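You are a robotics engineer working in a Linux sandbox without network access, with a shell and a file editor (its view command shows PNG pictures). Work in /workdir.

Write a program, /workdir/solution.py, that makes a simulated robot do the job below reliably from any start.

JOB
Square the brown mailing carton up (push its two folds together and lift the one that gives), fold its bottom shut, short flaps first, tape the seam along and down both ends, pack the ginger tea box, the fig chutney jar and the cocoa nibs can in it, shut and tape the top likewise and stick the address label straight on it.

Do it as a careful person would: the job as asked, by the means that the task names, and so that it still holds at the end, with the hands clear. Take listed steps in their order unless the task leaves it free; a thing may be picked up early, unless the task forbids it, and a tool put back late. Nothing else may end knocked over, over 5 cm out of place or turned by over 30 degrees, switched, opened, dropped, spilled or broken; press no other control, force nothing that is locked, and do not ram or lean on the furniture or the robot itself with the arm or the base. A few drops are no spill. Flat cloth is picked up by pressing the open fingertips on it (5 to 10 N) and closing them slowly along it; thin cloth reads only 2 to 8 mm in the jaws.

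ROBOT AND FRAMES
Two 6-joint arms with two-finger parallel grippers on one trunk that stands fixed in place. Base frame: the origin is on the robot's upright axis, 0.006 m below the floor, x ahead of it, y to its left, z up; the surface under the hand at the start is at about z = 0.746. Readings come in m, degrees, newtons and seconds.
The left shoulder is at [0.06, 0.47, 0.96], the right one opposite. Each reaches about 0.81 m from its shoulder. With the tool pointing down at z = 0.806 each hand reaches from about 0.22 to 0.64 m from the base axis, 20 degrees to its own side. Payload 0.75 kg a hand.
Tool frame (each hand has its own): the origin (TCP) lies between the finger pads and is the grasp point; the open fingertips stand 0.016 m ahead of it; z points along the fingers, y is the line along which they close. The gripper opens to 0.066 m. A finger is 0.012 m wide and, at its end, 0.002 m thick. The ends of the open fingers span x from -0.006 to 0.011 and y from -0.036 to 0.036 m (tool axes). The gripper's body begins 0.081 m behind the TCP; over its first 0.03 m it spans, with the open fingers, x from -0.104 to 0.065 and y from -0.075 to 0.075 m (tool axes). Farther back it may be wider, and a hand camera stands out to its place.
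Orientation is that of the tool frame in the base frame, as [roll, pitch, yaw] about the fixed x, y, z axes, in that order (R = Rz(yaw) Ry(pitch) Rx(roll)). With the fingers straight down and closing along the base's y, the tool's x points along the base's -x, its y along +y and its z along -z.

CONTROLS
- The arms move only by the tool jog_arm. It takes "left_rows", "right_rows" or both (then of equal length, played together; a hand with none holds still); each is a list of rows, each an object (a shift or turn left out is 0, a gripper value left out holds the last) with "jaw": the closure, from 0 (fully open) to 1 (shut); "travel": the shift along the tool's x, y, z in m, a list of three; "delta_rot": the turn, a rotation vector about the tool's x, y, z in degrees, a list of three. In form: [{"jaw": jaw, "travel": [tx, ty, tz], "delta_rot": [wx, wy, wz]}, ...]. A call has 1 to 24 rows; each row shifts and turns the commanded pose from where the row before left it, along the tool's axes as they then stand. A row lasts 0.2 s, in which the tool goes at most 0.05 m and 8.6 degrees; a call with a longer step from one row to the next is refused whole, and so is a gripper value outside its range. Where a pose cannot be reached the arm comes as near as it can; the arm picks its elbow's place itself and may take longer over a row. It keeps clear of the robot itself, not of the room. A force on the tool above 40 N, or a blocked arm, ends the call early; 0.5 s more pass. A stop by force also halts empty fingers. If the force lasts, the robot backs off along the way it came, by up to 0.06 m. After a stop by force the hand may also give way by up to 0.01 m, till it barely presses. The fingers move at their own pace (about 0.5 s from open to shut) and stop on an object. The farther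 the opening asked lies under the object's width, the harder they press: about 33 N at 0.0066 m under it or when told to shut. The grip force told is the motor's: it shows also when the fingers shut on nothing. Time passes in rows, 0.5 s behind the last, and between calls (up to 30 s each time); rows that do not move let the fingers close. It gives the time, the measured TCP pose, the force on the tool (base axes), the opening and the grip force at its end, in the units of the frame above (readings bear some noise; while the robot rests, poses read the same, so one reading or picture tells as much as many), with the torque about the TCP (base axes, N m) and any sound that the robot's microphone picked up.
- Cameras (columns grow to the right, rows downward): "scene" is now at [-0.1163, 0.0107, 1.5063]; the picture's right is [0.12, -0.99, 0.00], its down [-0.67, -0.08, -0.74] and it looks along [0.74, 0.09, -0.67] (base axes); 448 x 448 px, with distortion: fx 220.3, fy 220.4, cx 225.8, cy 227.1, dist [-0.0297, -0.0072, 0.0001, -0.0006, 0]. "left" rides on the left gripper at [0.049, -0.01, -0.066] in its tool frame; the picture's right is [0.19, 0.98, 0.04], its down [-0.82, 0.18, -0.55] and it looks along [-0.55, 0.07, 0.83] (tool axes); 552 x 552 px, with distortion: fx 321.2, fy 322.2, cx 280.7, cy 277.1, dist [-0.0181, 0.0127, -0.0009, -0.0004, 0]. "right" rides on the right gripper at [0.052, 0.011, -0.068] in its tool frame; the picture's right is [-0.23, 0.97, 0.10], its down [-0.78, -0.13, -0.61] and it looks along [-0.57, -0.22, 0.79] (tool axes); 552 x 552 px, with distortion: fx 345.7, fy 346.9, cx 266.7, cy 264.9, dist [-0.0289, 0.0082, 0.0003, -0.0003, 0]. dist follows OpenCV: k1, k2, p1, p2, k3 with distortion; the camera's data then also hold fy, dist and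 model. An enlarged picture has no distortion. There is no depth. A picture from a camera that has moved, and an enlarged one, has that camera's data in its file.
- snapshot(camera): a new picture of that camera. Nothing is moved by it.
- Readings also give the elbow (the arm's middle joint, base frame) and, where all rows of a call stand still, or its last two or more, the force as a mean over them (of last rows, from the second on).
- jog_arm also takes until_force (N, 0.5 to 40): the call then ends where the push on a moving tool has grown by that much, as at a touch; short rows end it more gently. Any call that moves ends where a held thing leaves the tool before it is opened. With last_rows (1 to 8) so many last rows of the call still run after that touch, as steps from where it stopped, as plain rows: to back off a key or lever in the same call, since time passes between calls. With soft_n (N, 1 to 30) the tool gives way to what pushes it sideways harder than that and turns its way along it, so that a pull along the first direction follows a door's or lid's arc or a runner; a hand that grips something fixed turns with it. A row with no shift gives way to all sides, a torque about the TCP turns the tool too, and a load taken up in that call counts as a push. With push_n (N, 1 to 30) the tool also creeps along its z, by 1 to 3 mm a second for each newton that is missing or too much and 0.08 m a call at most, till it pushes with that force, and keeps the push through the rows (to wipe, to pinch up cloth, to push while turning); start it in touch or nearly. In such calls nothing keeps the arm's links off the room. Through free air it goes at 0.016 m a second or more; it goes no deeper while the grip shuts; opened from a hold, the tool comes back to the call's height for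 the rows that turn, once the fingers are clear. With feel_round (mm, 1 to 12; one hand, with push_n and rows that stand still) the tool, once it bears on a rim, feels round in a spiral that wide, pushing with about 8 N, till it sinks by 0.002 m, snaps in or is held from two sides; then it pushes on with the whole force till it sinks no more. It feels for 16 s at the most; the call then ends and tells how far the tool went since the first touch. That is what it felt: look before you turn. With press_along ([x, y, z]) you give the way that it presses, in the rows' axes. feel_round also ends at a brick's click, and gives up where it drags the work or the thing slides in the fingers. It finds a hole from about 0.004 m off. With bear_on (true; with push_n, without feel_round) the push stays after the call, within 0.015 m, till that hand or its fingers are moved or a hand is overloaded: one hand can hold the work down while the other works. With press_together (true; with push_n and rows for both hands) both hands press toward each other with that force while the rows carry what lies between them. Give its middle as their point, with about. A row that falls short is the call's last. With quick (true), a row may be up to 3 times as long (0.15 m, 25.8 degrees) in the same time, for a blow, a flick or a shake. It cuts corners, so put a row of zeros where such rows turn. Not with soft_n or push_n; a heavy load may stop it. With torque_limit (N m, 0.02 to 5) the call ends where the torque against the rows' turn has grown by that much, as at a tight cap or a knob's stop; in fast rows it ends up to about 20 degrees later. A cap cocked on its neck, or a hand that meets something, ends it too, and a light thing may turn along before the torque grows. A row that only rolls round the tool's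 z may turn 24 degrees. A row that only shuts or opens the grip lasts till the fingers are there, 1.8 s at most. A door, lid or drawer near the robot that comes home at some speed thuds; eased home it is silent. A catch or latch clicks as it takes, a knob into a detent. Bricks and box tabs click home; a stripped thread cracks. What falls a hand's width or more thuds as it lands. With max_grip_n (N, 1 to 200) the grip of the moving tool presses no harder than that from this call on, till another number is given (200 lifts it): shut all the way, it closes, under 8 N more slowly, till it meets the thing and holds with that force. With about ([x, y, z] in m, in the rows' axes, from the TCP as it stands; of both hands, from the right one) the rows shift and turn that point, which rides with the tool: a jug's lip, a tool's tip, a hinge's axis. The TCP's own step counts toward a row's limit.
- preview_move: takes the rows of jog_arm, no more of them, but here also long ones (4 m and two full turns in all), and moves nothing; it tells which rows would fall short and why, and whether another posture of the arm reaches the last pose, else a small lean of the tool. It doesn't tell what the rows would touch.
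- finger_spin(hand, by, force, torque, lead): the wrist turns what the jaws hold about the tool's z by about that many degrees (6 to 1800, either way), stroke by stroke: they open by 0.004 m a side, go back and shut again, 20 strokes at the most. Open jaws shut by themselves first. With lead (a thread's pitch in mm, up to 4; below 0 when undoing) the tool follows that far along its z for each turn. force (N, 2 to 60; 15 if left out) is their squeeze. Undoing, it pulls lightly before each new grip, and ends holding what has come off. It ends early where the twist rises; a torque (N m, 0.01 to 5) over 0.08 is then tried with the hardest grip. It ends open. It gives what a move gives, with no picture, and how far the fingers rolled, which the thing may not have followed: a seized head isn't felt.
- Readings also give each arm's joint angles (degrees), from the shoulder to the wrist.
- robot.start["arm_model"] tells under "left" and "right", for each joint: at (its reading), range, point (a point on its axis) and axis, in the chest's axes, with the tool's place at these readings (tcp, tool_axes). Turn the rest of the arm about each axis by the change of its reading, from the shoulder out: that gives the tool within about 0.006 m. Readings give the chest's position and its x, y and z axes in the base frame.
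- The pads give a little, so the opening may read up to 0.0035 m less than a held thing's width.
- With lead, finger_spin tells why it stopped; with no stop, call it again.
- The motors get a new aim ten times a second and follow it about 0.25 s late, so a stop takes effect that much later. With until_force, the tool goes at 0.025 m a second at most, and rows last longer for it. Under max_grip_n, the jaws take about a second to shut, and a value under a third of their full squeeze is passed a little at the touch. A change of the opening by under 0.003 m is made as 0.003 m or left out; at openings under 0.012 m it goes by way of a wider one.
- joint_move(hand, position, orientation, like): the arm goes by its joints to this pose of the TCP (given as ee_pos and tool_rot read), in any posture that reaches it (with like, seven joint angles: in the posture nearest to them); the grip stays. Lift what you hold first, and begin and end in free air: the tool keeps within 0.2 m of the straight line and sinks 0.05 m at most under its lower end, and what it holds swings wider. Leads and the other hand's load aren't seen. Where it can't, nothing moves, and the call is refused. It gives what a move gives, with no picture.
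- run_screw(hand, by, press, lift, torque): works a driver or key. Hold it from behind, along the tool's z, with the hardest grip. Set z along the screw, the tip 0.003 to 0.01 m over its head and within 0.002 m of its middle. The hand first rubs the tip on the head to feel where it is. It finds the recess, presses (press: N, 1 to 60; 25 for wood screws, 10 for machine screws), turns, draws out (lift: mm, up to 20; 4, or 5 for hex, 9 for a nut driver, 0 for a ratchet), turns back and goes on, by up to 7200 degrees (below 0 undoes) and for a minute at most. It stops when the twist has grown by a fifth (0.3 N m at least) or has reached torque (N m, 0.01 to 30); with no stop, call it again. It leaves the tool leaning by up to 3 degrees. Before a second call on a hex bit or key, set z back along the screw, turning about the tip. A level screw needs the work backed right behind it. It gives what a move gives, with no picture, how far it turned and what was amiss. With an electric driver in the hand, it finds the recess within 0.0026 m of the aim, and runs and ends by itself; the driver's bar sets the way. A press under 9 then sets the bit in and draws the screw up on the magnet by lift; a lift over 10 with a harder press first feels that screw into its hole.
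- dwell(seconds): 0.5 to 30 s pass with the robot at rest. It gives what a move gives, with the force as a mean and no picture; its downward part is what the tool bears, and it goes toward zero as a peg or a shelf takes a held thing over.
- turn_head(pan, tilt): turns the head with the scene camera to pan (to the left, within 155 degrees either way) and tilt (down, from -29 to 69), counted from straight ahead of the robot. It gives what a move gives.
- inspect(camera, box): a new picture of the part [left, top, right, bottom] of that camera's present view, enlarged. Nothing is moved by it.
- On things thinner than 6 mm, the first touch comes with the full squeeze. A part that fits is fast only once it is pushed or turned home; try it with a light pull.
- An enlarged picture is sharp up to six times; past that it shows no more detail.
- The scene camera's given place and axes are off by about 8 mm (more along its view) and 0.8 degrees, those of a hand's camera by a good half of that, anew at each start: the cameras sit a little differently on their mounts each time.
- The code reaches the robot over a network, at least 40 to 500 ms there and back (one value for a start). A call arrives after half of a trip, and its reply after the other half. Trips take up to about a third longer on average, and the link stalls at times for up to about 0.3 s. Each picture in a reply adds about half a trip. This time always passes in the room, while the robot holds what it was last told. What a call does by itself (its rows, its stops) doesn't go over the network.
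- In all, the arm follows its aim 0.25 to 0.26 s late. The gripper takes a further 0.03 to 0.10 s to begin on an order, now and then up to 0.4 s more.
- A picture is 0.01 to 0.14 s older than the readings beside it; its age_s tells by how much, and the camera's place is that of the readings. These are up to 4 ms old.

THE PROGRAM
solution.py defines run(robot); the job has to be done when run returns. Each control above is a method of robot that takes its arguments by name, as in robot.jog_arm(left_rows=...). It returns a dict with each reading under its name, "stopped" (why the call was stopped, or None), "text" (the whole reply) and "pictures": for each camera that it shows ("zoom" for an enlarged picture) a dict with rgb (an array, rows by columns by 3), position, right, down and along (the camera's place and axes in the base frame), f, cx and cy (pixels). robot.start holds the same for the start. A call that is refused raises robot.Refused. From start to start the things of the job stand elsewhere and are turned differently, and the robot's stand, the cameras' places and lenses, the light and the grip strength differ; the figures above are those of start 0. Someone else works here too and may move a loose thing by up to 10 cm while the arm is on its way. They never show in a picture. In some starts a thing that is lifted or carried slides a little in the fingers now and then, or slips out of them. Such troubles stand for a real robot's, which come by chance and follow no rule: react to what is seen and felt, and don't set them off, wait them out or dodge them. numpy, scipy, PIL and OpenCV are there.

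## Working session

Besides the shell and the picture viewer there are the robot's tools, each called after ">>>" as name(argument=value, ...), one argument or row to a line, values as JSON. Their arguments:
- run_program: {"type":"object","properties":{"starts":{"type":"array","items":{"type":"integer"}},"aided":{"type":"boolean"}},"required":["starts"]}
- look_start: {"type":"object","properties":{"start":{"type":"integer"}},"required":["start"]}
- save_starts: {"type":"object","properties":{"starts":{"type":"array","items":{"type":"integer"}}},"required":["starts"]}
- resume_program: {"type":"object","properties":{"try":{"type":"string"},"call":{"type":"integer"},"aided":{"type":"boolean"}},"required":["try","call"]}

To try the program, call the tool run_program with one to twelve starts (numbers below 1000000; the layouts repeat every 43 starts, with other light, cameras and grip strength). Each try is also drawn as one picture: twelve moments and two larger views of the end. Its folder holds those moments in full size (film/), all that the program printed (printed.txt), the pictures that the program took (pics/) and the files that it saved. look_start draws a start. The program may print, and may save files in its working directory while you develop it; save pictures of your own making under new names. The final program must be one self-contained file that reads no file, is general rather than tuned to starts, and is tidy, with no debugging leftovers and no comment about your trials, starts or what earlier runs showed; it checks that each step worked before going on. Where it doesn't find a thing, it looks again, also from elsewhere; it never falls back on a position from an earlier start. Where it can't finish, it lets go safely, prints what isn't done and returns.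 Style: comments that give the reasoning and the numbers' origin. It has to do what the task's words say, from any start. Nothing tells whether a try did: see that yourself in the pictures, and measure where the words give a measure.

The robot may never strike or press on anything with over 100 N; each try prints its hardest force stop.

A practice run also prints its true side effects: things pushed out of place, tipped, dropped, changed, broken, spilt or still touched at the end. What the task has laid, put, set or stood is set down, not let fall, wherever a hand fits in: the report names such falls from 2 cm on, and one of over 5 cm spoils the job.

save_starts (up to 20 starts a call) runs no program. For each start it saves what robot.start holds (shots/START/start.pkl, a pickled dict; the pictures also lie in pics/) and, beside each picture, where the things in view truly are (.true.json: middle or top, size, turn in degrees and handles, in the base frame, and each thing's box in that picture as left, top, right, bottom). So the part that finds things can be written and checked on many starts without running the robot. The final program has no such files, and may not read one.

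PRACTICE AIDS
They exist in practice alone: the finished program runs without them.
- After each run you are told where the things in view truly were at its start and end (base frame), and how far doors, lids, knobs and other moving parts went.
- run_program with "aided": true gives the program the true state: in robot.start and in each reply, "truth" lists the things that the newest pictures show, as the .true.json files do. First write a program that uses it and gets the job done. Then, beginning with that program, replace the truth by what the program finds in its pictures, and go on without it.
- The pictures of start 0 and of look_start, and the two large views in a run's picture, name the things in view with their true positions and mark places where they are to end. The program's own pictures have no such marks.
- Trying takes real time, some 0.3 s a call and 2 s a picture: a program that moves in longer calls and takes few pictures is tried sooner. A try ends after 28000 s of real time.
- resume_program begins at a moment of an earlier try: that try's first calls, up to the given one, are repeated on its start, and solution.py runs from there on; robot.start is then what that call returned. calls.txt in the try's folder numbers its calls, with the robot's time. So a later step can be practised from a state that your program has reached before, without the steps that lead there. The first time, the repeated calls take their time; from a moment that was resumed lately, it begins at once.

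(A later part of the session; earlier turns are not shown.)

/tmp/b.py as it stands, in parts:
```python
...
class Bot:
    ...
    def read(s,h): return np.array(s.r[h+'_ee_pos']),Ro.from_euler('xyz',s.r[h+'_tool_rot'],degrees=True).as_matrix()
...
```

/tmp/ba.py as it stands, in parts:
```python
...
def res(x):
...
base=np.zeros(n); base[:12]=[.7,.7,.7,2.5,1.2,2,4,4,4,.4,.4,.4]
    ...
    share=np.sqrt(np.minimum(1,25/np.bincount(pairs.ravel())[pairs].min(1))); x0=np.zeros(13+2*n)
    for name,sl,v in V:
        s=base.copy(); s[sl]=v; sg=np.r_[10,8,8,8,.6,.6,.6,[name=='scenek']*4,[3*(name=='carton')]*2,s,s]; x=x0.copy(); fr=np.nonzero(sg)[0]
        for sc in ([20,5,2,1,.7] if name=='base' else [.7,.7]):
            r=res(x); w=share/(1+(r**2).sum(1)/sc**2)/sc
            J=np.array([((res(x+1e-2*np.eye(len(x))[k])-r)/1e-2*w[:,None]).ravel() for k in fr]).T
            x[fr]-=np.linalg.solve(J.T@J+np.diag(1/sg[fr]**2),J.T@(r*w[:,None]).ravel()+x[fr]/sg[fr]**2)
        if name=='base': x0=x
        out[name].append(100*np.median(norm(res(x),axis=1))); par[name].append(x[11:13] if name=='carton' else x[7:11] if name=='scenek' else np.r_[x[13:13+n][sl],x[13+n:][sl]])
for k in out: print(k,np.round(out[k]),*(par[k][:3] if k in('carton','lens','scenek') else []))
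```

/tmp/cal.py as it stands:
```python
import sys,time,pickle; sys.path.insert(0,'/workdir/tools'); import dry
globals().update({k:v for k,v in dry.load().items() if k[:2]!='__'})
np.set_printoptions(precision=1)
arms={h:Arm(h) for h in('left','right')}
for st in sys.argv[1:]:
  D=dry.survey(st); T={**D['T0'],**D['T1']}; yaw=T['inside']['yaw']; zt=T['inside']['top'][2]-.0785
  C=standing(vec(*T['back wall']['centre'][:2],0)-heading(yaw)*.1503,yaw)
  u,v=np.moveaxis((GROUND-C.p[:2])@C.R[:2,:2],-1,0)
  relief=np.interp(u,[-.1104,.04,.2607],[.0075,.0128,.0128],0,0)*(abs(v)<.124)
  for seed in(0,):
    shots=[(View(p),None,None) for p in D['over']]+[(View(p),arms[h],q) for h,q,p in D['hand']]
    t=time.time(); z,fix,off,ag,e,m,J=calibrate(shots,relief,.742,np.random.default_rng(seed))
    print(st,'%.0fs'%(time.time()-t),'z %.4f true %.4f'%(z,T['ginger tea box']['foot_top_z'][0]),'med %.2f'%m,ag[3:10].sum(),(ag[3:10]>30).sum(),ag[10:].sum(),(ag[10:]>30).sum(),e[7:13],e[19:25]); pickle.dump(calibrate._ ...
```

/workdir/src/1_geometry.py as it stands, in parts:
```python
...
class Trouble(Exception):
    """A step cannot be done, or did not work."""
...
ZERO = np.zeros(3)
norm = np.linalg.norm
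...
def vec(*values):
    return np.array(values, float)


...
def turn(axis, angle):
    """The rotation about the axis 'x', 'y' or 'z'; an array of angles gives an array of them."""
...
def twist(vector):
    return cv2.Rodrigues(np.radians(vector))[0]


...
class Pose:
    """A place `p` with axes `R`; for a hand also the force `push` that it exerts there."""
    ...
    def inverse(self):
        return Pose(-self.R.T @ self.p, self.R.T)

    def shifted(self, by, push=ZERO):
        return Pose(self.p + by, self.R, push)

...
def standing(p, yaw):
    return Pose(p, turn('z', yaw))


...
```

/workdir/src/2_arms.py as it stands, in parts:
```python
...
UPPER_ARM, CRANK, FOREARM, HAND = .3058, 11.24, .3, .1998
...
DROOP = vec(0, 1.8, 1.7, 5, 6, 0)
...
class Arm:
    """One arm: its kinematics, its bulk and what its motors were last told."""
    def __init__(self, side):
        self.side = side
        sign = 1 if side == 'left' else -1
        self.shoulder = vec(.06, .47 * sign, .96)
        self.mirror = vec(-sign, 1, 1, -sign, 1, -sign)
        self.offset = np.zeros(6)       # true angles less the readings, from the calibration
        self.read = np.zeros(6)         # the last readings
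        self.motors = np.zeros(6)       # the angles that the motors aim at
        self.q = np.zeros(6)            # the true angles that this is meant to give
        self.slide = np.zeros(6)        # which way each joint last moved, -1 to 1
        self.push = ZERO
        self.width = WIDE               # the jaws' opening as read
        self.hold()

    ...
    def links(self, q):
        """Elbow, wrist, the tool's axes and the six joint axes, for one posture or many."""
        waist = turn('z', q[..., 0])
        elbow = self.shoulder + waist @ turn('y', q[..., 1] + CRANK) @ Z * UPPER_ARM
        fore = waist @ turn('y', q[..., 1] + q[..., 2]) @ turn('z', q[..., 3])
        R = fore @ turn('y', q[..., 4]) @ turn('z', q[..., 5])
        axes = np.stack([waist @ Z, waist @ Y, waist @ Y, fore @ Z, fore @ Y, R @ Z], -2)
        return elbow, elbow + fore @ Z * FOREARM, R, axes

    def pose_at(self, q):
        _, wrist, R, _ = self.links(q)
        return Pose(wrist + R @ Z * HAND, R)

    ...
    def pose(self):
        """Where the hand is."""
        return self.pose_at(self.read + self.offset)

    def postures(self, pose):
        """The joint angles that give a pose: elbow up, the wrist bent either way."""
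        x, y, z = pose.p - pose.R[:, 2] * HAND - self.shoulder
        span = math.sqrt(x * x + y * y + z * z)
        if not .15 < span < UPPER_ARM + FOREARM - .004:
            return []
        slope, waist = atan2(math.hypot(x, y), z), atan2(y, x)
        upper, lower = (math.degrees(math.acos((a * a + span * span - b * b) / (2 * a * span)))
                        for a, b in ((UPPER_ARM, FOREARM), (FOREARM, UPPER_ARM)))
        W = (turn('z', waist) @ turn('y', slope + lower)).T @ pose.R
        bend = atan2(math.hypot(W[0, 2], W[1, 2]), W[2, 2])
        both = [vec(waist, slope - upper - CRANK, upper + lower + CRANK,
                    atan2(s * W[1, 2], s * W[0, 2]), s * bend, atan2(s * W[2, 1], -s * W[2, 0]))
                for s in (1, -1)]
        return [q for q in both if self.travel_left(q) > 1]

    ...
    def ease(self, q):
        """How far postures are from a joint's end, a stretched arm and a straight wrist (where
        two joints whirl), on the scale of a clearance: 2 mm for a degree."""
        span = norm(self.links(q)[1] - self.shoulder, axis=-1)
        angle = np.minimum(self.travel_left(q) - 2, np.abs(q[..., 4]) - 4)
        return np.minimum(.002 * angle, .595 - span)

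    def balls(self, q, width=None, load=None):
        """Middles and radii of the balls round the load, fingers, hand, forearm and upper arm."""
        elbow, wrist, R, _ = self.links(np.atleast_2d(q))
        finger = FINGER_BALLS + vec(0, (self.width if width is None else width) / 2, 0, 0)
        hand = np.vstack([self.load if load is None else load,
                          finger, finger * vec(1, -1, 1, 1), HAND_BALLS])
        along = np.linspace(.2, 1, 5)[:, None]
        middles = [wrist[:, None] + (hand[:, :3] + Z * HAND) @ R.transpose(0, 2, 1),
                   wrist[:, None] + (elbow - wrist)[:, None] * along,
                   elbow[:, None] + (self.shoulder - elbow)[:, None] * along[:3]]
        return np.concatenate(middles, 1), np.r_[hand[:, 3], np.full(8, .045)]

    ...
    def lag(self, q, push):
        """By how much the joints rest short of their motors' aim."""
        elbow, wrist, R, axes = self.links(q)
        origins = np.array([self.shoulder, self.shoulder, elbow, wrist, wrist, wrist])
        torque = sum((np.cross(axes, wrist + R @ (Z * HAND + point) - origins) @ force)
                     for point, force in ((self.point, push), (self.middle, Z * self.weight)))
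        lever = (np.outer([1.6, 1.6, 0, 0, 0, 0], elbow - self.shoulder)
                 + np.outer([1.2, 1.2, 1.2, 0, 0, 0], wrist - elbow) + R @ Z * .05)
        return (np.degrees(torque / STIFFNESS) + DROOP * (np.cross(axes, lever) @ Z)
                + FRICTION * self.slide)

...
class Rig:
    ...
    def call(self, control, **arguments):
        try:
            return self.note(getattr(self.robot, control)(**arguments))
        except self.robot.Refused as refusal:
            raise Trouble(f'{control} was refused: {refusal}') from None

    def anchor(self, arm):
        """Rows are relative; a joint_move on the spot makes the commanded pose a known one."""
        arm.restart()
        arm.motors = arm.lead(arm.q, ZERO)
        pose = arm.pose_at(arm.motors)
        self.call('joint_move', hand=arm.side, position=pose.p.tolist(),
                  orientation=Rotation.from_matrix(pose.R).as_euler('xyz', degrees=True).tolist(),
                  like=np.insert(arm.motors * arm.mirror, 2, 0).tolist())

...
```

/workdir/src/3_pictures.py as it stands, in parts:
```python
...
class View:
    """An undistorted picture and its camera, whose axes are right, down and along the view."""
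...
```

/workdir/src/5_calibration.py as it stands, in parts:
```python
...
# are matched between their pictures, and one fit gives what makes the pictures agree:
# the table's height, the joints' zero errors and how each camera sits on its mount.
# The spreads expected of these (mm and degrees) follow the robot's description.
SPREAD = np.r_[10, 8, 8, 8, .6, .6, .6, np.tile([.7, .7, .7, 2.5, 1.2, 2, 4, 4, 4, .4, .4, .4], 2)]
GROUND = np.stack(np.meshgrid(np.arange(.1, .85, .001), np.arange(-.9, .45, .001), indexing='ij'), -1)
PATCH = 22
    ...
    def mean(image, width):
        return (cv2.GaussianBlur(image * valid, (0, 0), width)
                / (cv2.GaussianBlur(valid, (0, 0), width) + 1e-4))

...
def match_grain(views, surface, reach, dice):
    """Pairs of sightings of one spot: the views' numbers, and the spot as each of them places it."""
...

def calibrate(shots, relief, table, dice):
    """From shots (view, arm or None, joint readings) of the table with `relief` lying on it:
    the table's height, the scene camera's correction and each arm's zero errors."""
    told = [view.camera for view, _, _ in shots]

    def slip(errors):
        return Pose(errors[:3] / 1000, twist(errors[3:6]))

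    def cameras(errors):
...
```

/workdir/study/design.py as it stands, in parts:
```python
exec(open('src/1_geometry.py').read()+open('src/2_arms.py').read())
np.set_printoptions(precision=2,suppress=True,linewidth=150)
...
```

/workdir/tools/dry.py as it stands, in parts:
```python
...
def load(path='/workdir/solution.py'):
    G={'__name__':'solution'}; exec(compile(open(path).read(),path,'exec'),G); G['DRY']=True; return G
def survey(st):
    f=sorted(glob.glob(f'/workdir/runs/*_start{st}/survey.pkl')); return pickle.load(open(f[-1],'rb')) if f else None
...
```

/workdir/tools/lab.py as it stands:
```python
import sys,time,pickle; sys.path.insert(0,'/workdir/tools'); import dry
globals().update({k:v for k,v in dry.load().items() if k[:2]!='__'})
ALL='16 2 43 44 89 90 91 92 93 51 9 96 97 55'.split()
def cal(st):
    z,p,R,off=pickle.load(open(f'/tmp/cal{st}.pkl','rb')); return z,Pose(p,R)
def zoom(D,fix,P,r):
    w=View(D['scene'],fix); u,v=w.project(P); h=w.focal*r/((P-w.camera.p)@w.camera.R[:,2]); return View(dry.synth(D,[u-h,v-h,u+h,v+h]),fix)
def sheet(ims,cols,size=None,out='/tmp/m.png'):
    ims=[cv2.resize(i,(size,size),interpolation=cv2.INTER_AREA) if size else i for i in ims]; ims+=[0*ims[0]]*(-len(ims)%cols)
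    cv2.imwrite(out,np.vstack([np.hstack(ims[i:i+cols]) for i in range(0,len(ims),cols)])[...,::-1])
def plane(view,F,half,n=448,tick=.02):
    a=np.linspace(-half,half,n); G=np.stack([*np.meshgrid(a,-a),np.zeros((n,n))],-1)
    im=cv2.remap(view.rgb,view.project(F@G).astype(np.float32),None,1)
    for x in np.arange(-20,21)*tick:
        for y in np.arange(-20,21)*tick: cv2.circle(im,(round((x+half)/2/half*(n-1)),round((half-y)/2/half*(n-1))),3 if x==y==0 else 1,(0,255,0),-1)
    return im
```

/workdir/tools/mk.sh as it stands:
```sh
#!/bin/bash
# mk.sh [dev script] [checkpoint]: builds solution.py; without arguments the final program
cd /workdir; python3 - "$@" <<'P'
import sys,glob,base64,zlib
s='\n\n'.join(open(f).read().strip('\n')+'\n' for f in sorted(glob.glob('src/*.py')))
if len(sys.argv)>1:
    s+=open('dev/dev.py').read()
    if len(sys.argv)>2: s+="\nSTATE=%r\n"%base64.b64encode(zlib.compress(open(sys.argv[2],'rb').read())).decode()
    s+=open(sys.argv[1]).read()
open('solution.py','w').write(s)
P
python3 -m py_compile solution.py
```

```bash
cd /workdir && python3 - <<'E'
s=open('/tmp/ba.py').read()
a=s.index("    for name,sl,v in V:")
s=s[:a]+'''    s=base.copy()
    for name,sl,v in V: s[sl]=v
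    s[46:50]=.3
    sg=np.r_[10,8,8,8,.6,.6,.6,[.3]*4,[1]*2,s,s]; x=x0.copy()
    for sc in [30,20,10,5,3,2,1,.7,.5,.5]:
        r=res(x); w=share/(1+(r**2).sum(1)/sc**2)/sc
        J=np.array([((res(x+1e-2*e)-r)/1e-2*w[:,None]).ravel() for e in np.eye(len(x))]).T
        H=J.T@J; b=H@x-J.T@(r*w[:,None]).ravel(); x=np.linalg.solve(H+np.diag(1/sg**2),b)
    print(st,'%.2f'%np.median(norm(res(x),axis=1)),end='; '); pickle.dump((H,b,sg),open(f'/tmp/H{st}.pkl','wb'))
'''
open('/tmp/ba2.py','w').write(s)
E
export OMP_NUM_THREADS=1 OPENBLAS_NUM_THREADS=1; (python3 /tmp/ba2.py 16 2 43 44 89 90 91 > /tmp/o1 & python3 /tmp/ba2.py 92 93 51 9 96 97 55 >/tmp/o2; wait); cat /tmp/o1 /tmp/o2
cat > /tmp/ard.py <<'E'
import pickle,numpy as np
np.set_printoptions(precision=2,suppress=True,linewidth=200)
ALL='16 2 43 44 89 90 91 92 93 51 9 96 97 55'.split(); n=56
D=[pickle.load(open(f'/tmp/H{s}.pkl','rb')) for s in ALL]; sg=D[0][2].copy()
for it in range(300):
    m2=0;g=0;X=[]
    for H,b,_ in D:
        C=np.linalg.inv(H+np.diag(1/sg**2)); x=C@b; m2+=x*x; g+=1-np.diag(C)/sg**2; X.append(x)
    for a in(m2,g): a[13:]=np.tile(a[13:13+n]+a[13+n:],2)
    sg=np.maximum(np.sqrt(m2/np.maximum(g,1e-9)),1e-3)
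X=np.array(X); print('\nscene',sg[:13])
for k,sl in dict(off=(0,6),cam=(6,12),flex=(12,17),len=(17,19),skew=(19,25),mount=(25,31),lash=(31,34),sin=(34,40),cos=(40,46),lens=(46,50),dir=(50,56)).items():
    s=slice(*sl); print(k,sg[13:][s],'mean',X[:,13:][:,s].mean(0),X[:,13+n:][:,s].mean(0))
print(np.c_[X[:,13:][:,25:31],X[:,13+n:][:,25:31]][:8])
E
python3 /tmp/ard.py
```

```text
16 0.23; 2 0.21; 43 0.18; 44 0.24; 89 0.22; 90 0.21; 91 0.21; 92 0.22; 93 0.23; 51 0.19; 9 0.23; 96 0.20; 97 0.22; 55 0.28; 
scene [4.98 3.83 3.93 6.37 0.43 0.4  0.44 0.   0.   0.   0.   0.15 0.  ]
off [0.58 0.23 0.35 2.58 1.46 1.84] mean [-0.23  0.02 -0.06  1.36 -0.31 -0.37] [ 0.12  0.09 -0.24 -0.23 -0.43 -0.37]
cam [3.26 2.25 5.5  0.3  0.15 0.47] mean [ 1.61  0.06 -1.95 -0.14 -0.01 -0.12] [-0.43 -0.15  0.87 -0.15  0.02  0.1 ]
flex [0.   0.04 0.   0.   0.  ] mean [ 0.   -0.01 -0.    0.    0.  ] [ 0.  0. -0.  0.  0.]
len [0.18 0.  ] mean [-0.02  0.  ] [0. 0.]
skew [0.   0.14 0.04 0.   0.02 0.02] mean [-0.   -0.   -0.02  0.    0.01  0.01] [ 0.   -0.11  0.02 -0.    0.   -0.  ]
mount [5.79 2.29 0.25 0.17 0.32 0.41] mean [ 0.44 -0.18 -0.    0.04 -0.03 -0.12] [-0.43  0.28  0.   -0.01 -0.03  0.06]
lash [0. 0. 0.] mean [-0.  0.  0.] [-0. -0.  0.]
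sin [0.   0.   0.   0.03 0.   0.02] mean [-0.    0.    0.   -0.01 -0.   -0.  ] [ 0.    0.    0.   -0.01  0.    0.  ]
cos [0.   0.19 0.   0.   0.   0.  ] mean [-0.    0.05  0.   -0.    0.    0.  ] [-0.    0.06  0.    0.    0.    0.  ]
lens [0.   0.   0.   0.03] mean [-0.  0.  0.  0.] [-0.   -0.    0.    0.01]
dir [0.   0.01 0.   0.02 0.02 0.  ] mean [-0. -0.  0. -0. -0. -0.] [-0.    0.   -0.   -0.02 -0.01  0.  ]
[[-1.68 -2.98 -0.02  0.14  0.17 -0.23  1.48  1.7   0.04 -0.09 -0.24  0.18]
 [ 3.23 -0.3  -0.02 -0.13 -0.71  0.06  3.96 -1.24 -0.   -0.18 -0.13  0.09]
 [-4.09  0.33 -0.04  0.1   0.47 -0.23  4.85  0.41  0.04  0.09  0.03 -0.17]
 [ 2.   -0.97 -0.01  0.27  0.03 -0.29 -8.8   2.97 -0.01  0.15  0.32 -0.22]
 [-4.53  1.45  0.07  0.1   0.69 -0.13  7.64 -2.67 -0.09  0.51  0.04 -0.24]
 [-2.68 -0.14 -0.07  0.04  0.07 -0.26  0.18  1.71  0.05 -0.13 -0.53  0.28]
 [ 4.36  2.72  0.05 -0.25  0.03  0.34 -0.38 -3.76 -0.02 -0.04 -0.16  0.01]
 [ 3.04 -2.12  0.02  0.11 -0.11 -0.24 -3.45  2.14 -0.03 -0.14 -0.12  0.3 ]]
```

```bash
cd /workdir && python3 - <<'E'
s=open('src/2_arms.py').read()
s=s.replace("""        self.shoulder = vec(.06, .47 * sign, .96)
        self.mirror = vec(-sign, 1, 1, -sign, 1, -sign)
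        self.offset = np.zeros(6)       # true angles less the readings, from the calibration
""","""        self.mirror = vec(-sign, 1, 1, -sign, 1, -sign)
        self.told = Pose((.06, .47 * sign, .96))
        self.shoulder = self.told       # how the arm truly stands, from the calibration
        self.offset = np.zeros(6)       # true angles less the readings, likewise
""")
s=s.replace("""        waist = turn('z', q[..., 0])
        elbow = self.shoulder + waist""","""        waist = self.shoulder.R @ turn('z', q[..., 0])
        elbow = self.shoulder.p + waist""")
s=s.replace("        x, y, z = pose.p - pose.R[:, 2] * HAND - self.shoulder\n","        pose = self.shoulder.inverse() @ pose\n        x, y, z = pose.p - pose.R[:, 2] * HAND\n")
s=s.replace("[1] - self.shoulder, axis","[1] - self.shoulder.p, axis").replace("(self.shoulder - elbow)","(self.shoulder.p - elbow)").replace("[self.shoulder, self.shoulder, elbow","[self.shoulder.p, self.shoulder.p, elbow").replace("elbow - self.shoulder)","elbow - self.shoulder.p)")
s=s.replace("        pose = arm.pose_at(arm.motors)\n        self.call('joint","        pose = arm.told @ arm.shoulder.inverse() @ arm.pose_at(arm.motors)\n        self.call('joint")
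open('src/2_arms.py','w').write(s)
s=open('src/5_calibration.py').read()
s=s.replace("""# the table's height, the joints' zero errors and how each camera sits on its mount.
# The spreads expected of these (mm and degrees) follow the robot's description.
SPREAD = np.r_[10, 8, 8, 8, .6, .6, .6, np.tile([.7, .7, .7, 2.5, 1.2, 2, 4, 4, 4, .4, .4, .4], 2)]
""","""# the table's height, how the scene camera sits, and for each arm its joints' zero errors, how
# it stands on its foot and how its camera sits. These are their likely sizes, in mm and degrees.
SPREAD = np.r_[10, 5, 5, 7, .5, .5, .5, np.tile(np.r_[.6, .6, .6, 2.5, 1.5, 2, 3, 3, 3, .3, .3, .3,
                                                      3, 3, 5, .4, .4, .4], 2)]
""")
a=s.index("def calibrate")
s=s[:a]+'''def calibrate(shots, arms, table, relief, dice):
    """Corrects the arms from shots (view, arm or None, joint readings) of the table with `relief`
    lying on it. Gives the table's height, the scene camera's correction, and for each shot the
    number of patches that agree with the result to 1 mm."""
    told = [view.camera for view, _, _ in shots]
    for arm in arms:
        arm.shoulder = arm.told
    mounts = [arm.pose_at(read).inverse() @ view.camera if arm else view.camera for view, arm, read in shots]

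    def slip(errors):
        return Pose(errors[:3] / 1000, twist(errors[3:]))

    def cameras(errors):
        seats = {None: slip(errors[1:7])}
        for arm, (offset, foot, seat) in zip(arms, errors[7:].reshape(2, 3, 6)):
            arm.offset, arm.shoulder, seats[arm] = offset, arm.told @ slip(foot), slip(seat)
        return [(arm.pose_at(read + arm.offset) if arm else Pose()) @ mount @ seats[arm]
                for mount, (_, arm, read) in zip(mounts, shots)]

    def paired(errors):
        places, axes = zip(*((camera.p, camera.R) for camera in cameras(errors)))
        return np.array(places)[pairs] - Z * errors[0] / 1000, np.array(axes)[pairs]

    def misses(errors):
        """How far apart (mm) the two rays of each pair meet the surface."""
        places, axes = paired(errors)
        ways = np.einsum('...ij,...j', axes, rays)
        hits = places + ways * (spots - places)[..., 2:] / ways[..., 2:]
        return 1000 * (hits[:, 0, :2] - hits[:, 1, :2])

    errors, views = np.zeros(len(SPREAD)), [view for view, _, _ in shots]
    for reach, loose, tight in ((45, 30, 2), (25, 10, 1), (5, 1.5, .5)):
        for view, camera in zip(views, cameras(errors)):
            view.camera = camera.shifted(-Z * errors[0] / 1000)
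        pairs, spots = match_grain(views, np.dstack([GROUND, relief + table]), reach, dice)
        if len(pairs) < 100:
            raise Trouble('the table shows too little pattern to calibrate the arms')
        places, axes = paired(errors)
        rays = np.einsum('...ji,...j', axes, spots - places)
        # However many patches a picture has, they share its errors and count as 25 at most.
        share = np.sqrt(np.minimum(1, 25 / np.bincount(pairs.ravel())[pairs].min(1)))
        for tolerance in np.geomspace(loose, tight, 10):
            miss = misses(errors)
            weight = (share / tolerance / (1 + (miss ** 2).sum(1) / tolerance ** 2))[:, None]
            slopes = np.array([((misses(errors + step) - miss) / .01 * weight).ravel()
                               for step in .01 * np.eye(len(errors))])
            errors = errors - np.linalg.solve(slopes @ slopes.T + np.diag(SPREAD ** -2),
                                              slopes @ (miss * weight).ravel() + errors / SPREAD ** 2)
    agreeing = np.bincount(pairs[norm(misses(errors), axis=1) < 1].ravel(), minlength=len(shots))
    return table + errors[0] / 1000, cameras(errors)[0] @ told[0].inverse(), agreeing
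'''
open('src/5_calibration.py','w').write(s)
s=open('/tmp/cal.py').read()
a=s.index("    t=time.time(); z,fix")
s=s[:a]+'''    t=time.time(); A=list(arms.values()); z,fix,ag=calibrate(shots,A,.742,relief,np.random.default_rng(seed))
    print(st,'%.0fs'%(time.time()-t),'dz %.1f'%(1000*(z-T['ginger tea box']['foot_top_z'][0])),ag[3:10].min(),ag[3:10].sum(),ag[10:].min(),ag[10:].sum(),end='; '); pickle.dump((z,fix.p,fix.R,[(a.offset,a.shoulder.p,a.shoulder.R) for a in A]),open(f'/tmp/cal{st}.pkl','wb'))
'''
open('/tmp/cal.py','w').write(s)
E
tools/mk.sh dev/collect.py; export OMP_NUM_THREADS=1 OPENBLAS_NUM_THREADS=1; (python3 /tmp/cal.py 16 2 43 44 89 90 91 > /tmp/o1 & python3 /tmp/cal.py 92 93 51 9 96 97 55 >/tmp/o2; wait); cat /tmp/o1 /tmp/o2
cat > /tmp/lag.py <<'E'
exec(open('/workdir/tools/lab.py').read())
np.set_printoptions(precision=2); print()
arms={h:Arm(h) for h in('left','right')}; PP=[]
for st in ALL:
    D=dry.survey(st)
    for h,a in arms.items():
        L=[l for l in D['log'] if l[1]==h]; e=np.array([l[2]-l[3] for l in L]); sl=np.array([l[4] for l in L])
        a.slide=0*a.slide; g=np.array([a.lag(l[3],ZERO) for l in L])/np.where(DROOP,DROOP,1)
        P=np.array([np.linalg.lstsq(np.c_[sl[:,j],g[:,j]],e[:,j])[0] for j in range(6)]); r=e-sl*P[:,0]-g*P[:,1]; PP.append(P)
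        err=[1000*norm(a.pose_at(l[3]).p-a.pose_at(l[6]).p) for l in L]
        if h=='right': print(st,'fric',P[:,0],'droop',P[1:5,1],'res',r.std(0),'err %.1f %.1f'%(np.median(err),max(err)))
print(np.mean(PP,0).T,np.std(PP,0).T)
E
python3 /tmp/lag.py
```

```text
16 12s dz 0.8 141 2917 262 4336; 2 10s dz -1.0 68 1812 232 3027; 43 10s dz 0.0 168 2432 98 3270; 44 12s dz -0.7 118 1808 364 3548; 89 12s dz 0.5 231 3367 68 3554; 90 11s dz -0.9 185 2221 157 3426; 91 11s dz -0.5 142 2581 261 2880; 92 11s dz -0.9 276 2776 250 3418; 93 12s dz -1.7 163 2368 234 3600; 51 11s dz -0.0 116 2080 43 2932; 9 13s dz 0.0 16 1433 257 3348; 96 12s dz -1.3 122 2407 417 4390; 97 10s dz 1.3 178 1592 269 3572; 55 11s dz 0.6 125 1906 267 3209; 
16 fric [0.16 0.89 0.58 0.18 0.26 0.16] droop [2.08 1.13 8.69 0.95] res [0.19 0.21 0.2  0.23 0.16 0.27] err 1.9 3.1
2 fric [0.1  0.87 0.52 0.26 0.32 0.17] droop [2.22 1.25 6.63 1.17] res [0.14 0.2  0.12 0.21 0.23 0.29] err 2.3 4.0
43 fric [0.2  1.04 0.62 0.35 0.4  0.36] droop [ 2.13  1.54 -3.8   1.21] res [0.2  0.14 0.22 0.31 0.14 0.44] err 1.5 3.0
44 fric [0.1  0.73 0.36 0.21 0.39 0.17] droop [ 1.91  1.69  2.57 -0.16] res [0.27 0.23 0.2  0.24 0.23 0.33] err 2.2 3.9
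89 fric [0.08 1.   0.51 0.23 0.32 0.29] droop [2.06 1.33 7.97 7.31] res [0.15 0.16 0.15 0.26 0.1  0.29] err 1.6 2.3
90 fric [0.11 0.86 0.37 0.29 0.19 0.19] droop [2.2  1.09 2.41 0.31] res [0.15 0.15 0.11 0.26 0.17 0.29] err 1.9 2.5
91 fric [0.22 0.79 0.42 0.28 0.25 0.31] droop [2.25 1.32 2.19 6.59] res [0.09 0.11 0.1  0.22 0.14 0.25] err 1.8 2.4
92 fric [ 0.21  0.93  0.44  0.26  0.37 -0.01] droop [ 2.53  1.37  1.98 -0.63] res [0.1  0.24 0.18 0.08 0.15 0.15] err 2.3 3.6
93 fric [0.25 0.86 0.43 0.28 0.3  0.19] droop [2.24 1.29 1.67 2.45] res [0.11 0.17 0.04 0.17 0.2  0.25] err 1.8 2.9
51 fric [0.16 0.87 0.36 0.33 0.37 0.17] droop [2.04 1.52 2.17 3.34] res [0.13 0.16 0.22 0.28 0.22 0.33] err 2.0 2.9
9 fric [0.22 0.88 0.43 0.26 0.29 0.32] droop [2.28 1.46 6.42 0.56] res [0.14 0.11 0.14 0.14 0.19 0.22] err 1.4 2.1
96 fric [0.18 0.77 0.52 0.41 0.28 0.24] droop [1.91 1.68 4.52 1.98] res [0.1  0.18 0.14 0.23 0.23 0.34] err 1.8 2.6
97 fric [0.24 0.9  0.45 0.29 0.31 0.3 ] droop [ 2.39  1.36  2.84 -3.22] res [0.15 0.21 0.23 0.26 0.16 0.27] err 1.8 2.4
55 fric [0.13 0.87 0.5  0.21 0.28 0.19] droop [2.19 1.4  1.26 0.79] res [0.1  0.13 0.24 0.27 0.17 0.26] err 2.0 3.4
[[0.17 0.82 0.46 0.27 0.24 0.2 ]
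 [0.   1.99 1.22 5.98 3.19 0.  ]] [[0.06 0.11 0.07 0.08 0.09 0.1 ]
 [0.   0.27 0.28 4.86 3.13 0.  ]]
```

```bash
cd /workdir && sed -i 's/^FRICTION = .*/FRICTION = vec(.17, .82, .46, .27, .24, .2)/; s/^DROOP = .*/DROOP = vec(0, 2, 1.25, 5, 3, 0)/' src/2_arms.py && for i in 16 17; do echo "### e$i"; cat old/e$i.py; done
```

```text
### e16
def run(robot):
    b=begin(robot); zt=b.zt
    M,u,v=boxpose(b); M0=M.copy()
    def look(tag): b.zoom(M0+Z*.17,.2); b.carton(tag); b.st('left'); b.st('right')
    H=.1255+.047
    RL=frame(lean(u,48),-Z); RR=frame(-Z,-u)
    def sl(a,gap=0):
        w=lambda a: Z*np.cos(rad(a))+u*np.sin(rad(a))
        return at(M+v*.02-u*.1104+Z*H+w(a)*I(a,[0,45,90],[.05,.046,.040])+w(a-90)*(.0035+gap),RL,A(.003,-.033,.016),w(a+90)*2*(gap==0))
    def sr(a,gap=0):
        w=lambda a: Z*np.cos(rad(a))-u*np.sin(rad(a))
        return at(M+v*.038+u*.1104+Z*H+w(a)*I(a,[0,45,90],[.06,.062,.066])+w(a-90)*(.0035+gap),RR,A(.003,-.033,.016),w(a+90)*1.5*(gap==0))
    b.by('left',-u*.05+Z*.03); enter2(b,'left',[sl(0,.012),sl(90)],.03,.07); enter(b,'right',[sr(0,.08),sr(90)],.16); b.go('right',up(sr(0,.012),.04)); look('in')
    b.both((sl(0,.012),sr(0,.012)))
    b.both(*[(sl(a),sr(a)) for a in range(0,91,5)]); look('90')
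    W=at(M+v*.038+Z*(H-.016),RR,TIP,-2.5*Z)
    b.go('right',at(M+v*.038+Z*(H+.001),RR,TIP,-1.5*Z-u*2),W,v=.004); look('wedge')
    b.go('left',sl(80),sl(60,.02),v=.01); look('left off')
    ck(b,'wedge')
    if 5<b.T["left bottom flap"]["now"]<80: return
    def ll(a,gap=0):
        w=lambda a: Z*np.cos(rad(a))+v*np.sin(rad(a))
        return touch(M-u*.05-v*.0752+Z*(H+.0035)+w(a)*I(a,[0,45,90],[.057,.055,.048])+w(a-90)*(.0035+gap+I(a,[0,25],[.006,0])),w(a-90),RL,w(a+90)*3*(gap==0))
    b.go('left',up(sl(0,.02),.04),up(ll(0,.015),.04),jaw=1); b.go('left',ll(0,.015),*[ll(a) for a in range(0,46,5)]); look('near45')
    b.go('left',*[ll(a) for a in range(45,91,5)]); look('near90')
    b.grip('right',.4); b.by('right',Z*.11); look('right off')
    b.grip('right',1)
    M,u,v=boxpose(b)
    def lr(a,gap=0):
        w=lambda a: Z*np.cos(rad(a))-v*np.sin(rad(a))
        return touch(M+u*.0+v*.0752+Z*(H+.0035)+w(a)*I(a,[0,45,90],[.057,.055,.048])+w(a-90)*(.0035+gap+I(a,[0,20],[.005,0])),w(a-90),RR,w(a+90)*3*(gap==0))
    RR=frame(lean(-u,25),-u)
    b.go('right',up(lr(0,.015),.035),lr(0,.015),*[lr(a) for a in range(0,46,5)]); look('far45')
    b.go('right',*[lr(a) for a in range(45,91,5)]); look('far90')
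    ck(b,'shut')
    b.both(*[(ll(a),lr(a)) for a in range(90,29,-10)]); b.both((Z*.05,Z*.1)); look('rel')
    ck(b,'folded')
### e17
def run(robot):
    b=begin(robot); zt=b.zt
    M,u,v=boxpose(b); M0=M.copy()
    def look(tag): b.zoom(M0+Z*.17,.2); b.carton(tag); b.st('left'); b.st('right')
    H=.1255+.047
    RL=frame(lean(u,48),-Z); RR=frame(-Z,-u)
    def ll(a,gap=0,f=3):
        w=lambda a: Z*np.cos(rad(a))+v*np.sin(rad(a))
        return touch(M-u*.05-v*.0752+Z*(H+.0035)+w(a)*I(a,[0,45,90],[.057,.055,.048])+w(a-90)*(.0035+gap+I(a,[0,25],[.006,0])),w(a-90),RL,w(a+90)*f*(gap==0))
    b.go('left',b.des['left'][0]+Z*.06-u*.04,up(ll(0,.015),.04),jaw=1); b.go('left',ll(0,.015),*[ll(a) for a in range(0,91,5)],ll(90,f=12)); look('near90')
    b.grip('right',.4); b.by('right',Z*.11)
    b.grip('right',1)
    M,u,v=boxpose(b)
    def lr(a,gap=0):
        w=lambda a: Z*np.cos(rad(a))-v*np.sin(rad(a))
        return touch(M+u*.0+v*.0752+Z*(H+.0035)+w(a)*I(a,[0,45,90],[.057,.055,.048])+w(a-90)*(.0035+gap+I(a,[0,20],[.005,0])),w(a-90),RR,w(a+90)*3*(gap==0))
    RR=frame(lean(-u,25),-u)
    b.go('right',up(lr(0,.015),.035),lr(0,.015),*[lr(a) for a in range(0,16,5)]); look('far15')
    b.go('right',*[lr(a) for a in range(15,46,5)]); look('far45')
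    b.go('right',*[lr(a) for a in range(45,91,5)]); look('far90')
    ck(b,'shut')
    b.both(*[(ll(a),lr(a)) for a in range(90,29,-10)]); b.both((Z*.05,Z*.1)); look('rel')
    ck(b,'folded')
```

```bash
cd /workdir && cat > /tmp/v.py <<'E'
exec(open('/workdir/tools/lab.py').read())
ims=[]
for st in('43','97'):
    D=dry.survey(st); z,fix=cal(st); T=D['T1']
    for n,h,r in(('red tape gun',.054,.17),):
        F=standing(vec(*T[n]['centre'][:2],z+h),T[n]['yaw'])
        ims.append(plane(View(D['over'][2],fix),F,r,560,.02))
D=dry.survey('43'); ims.append(cv2.resize(D['hand'][9][2]['rgb'],(560,560)))
sheet(ims,3)
E
python3 /tmp/v.py
```

```text
(no output)
```

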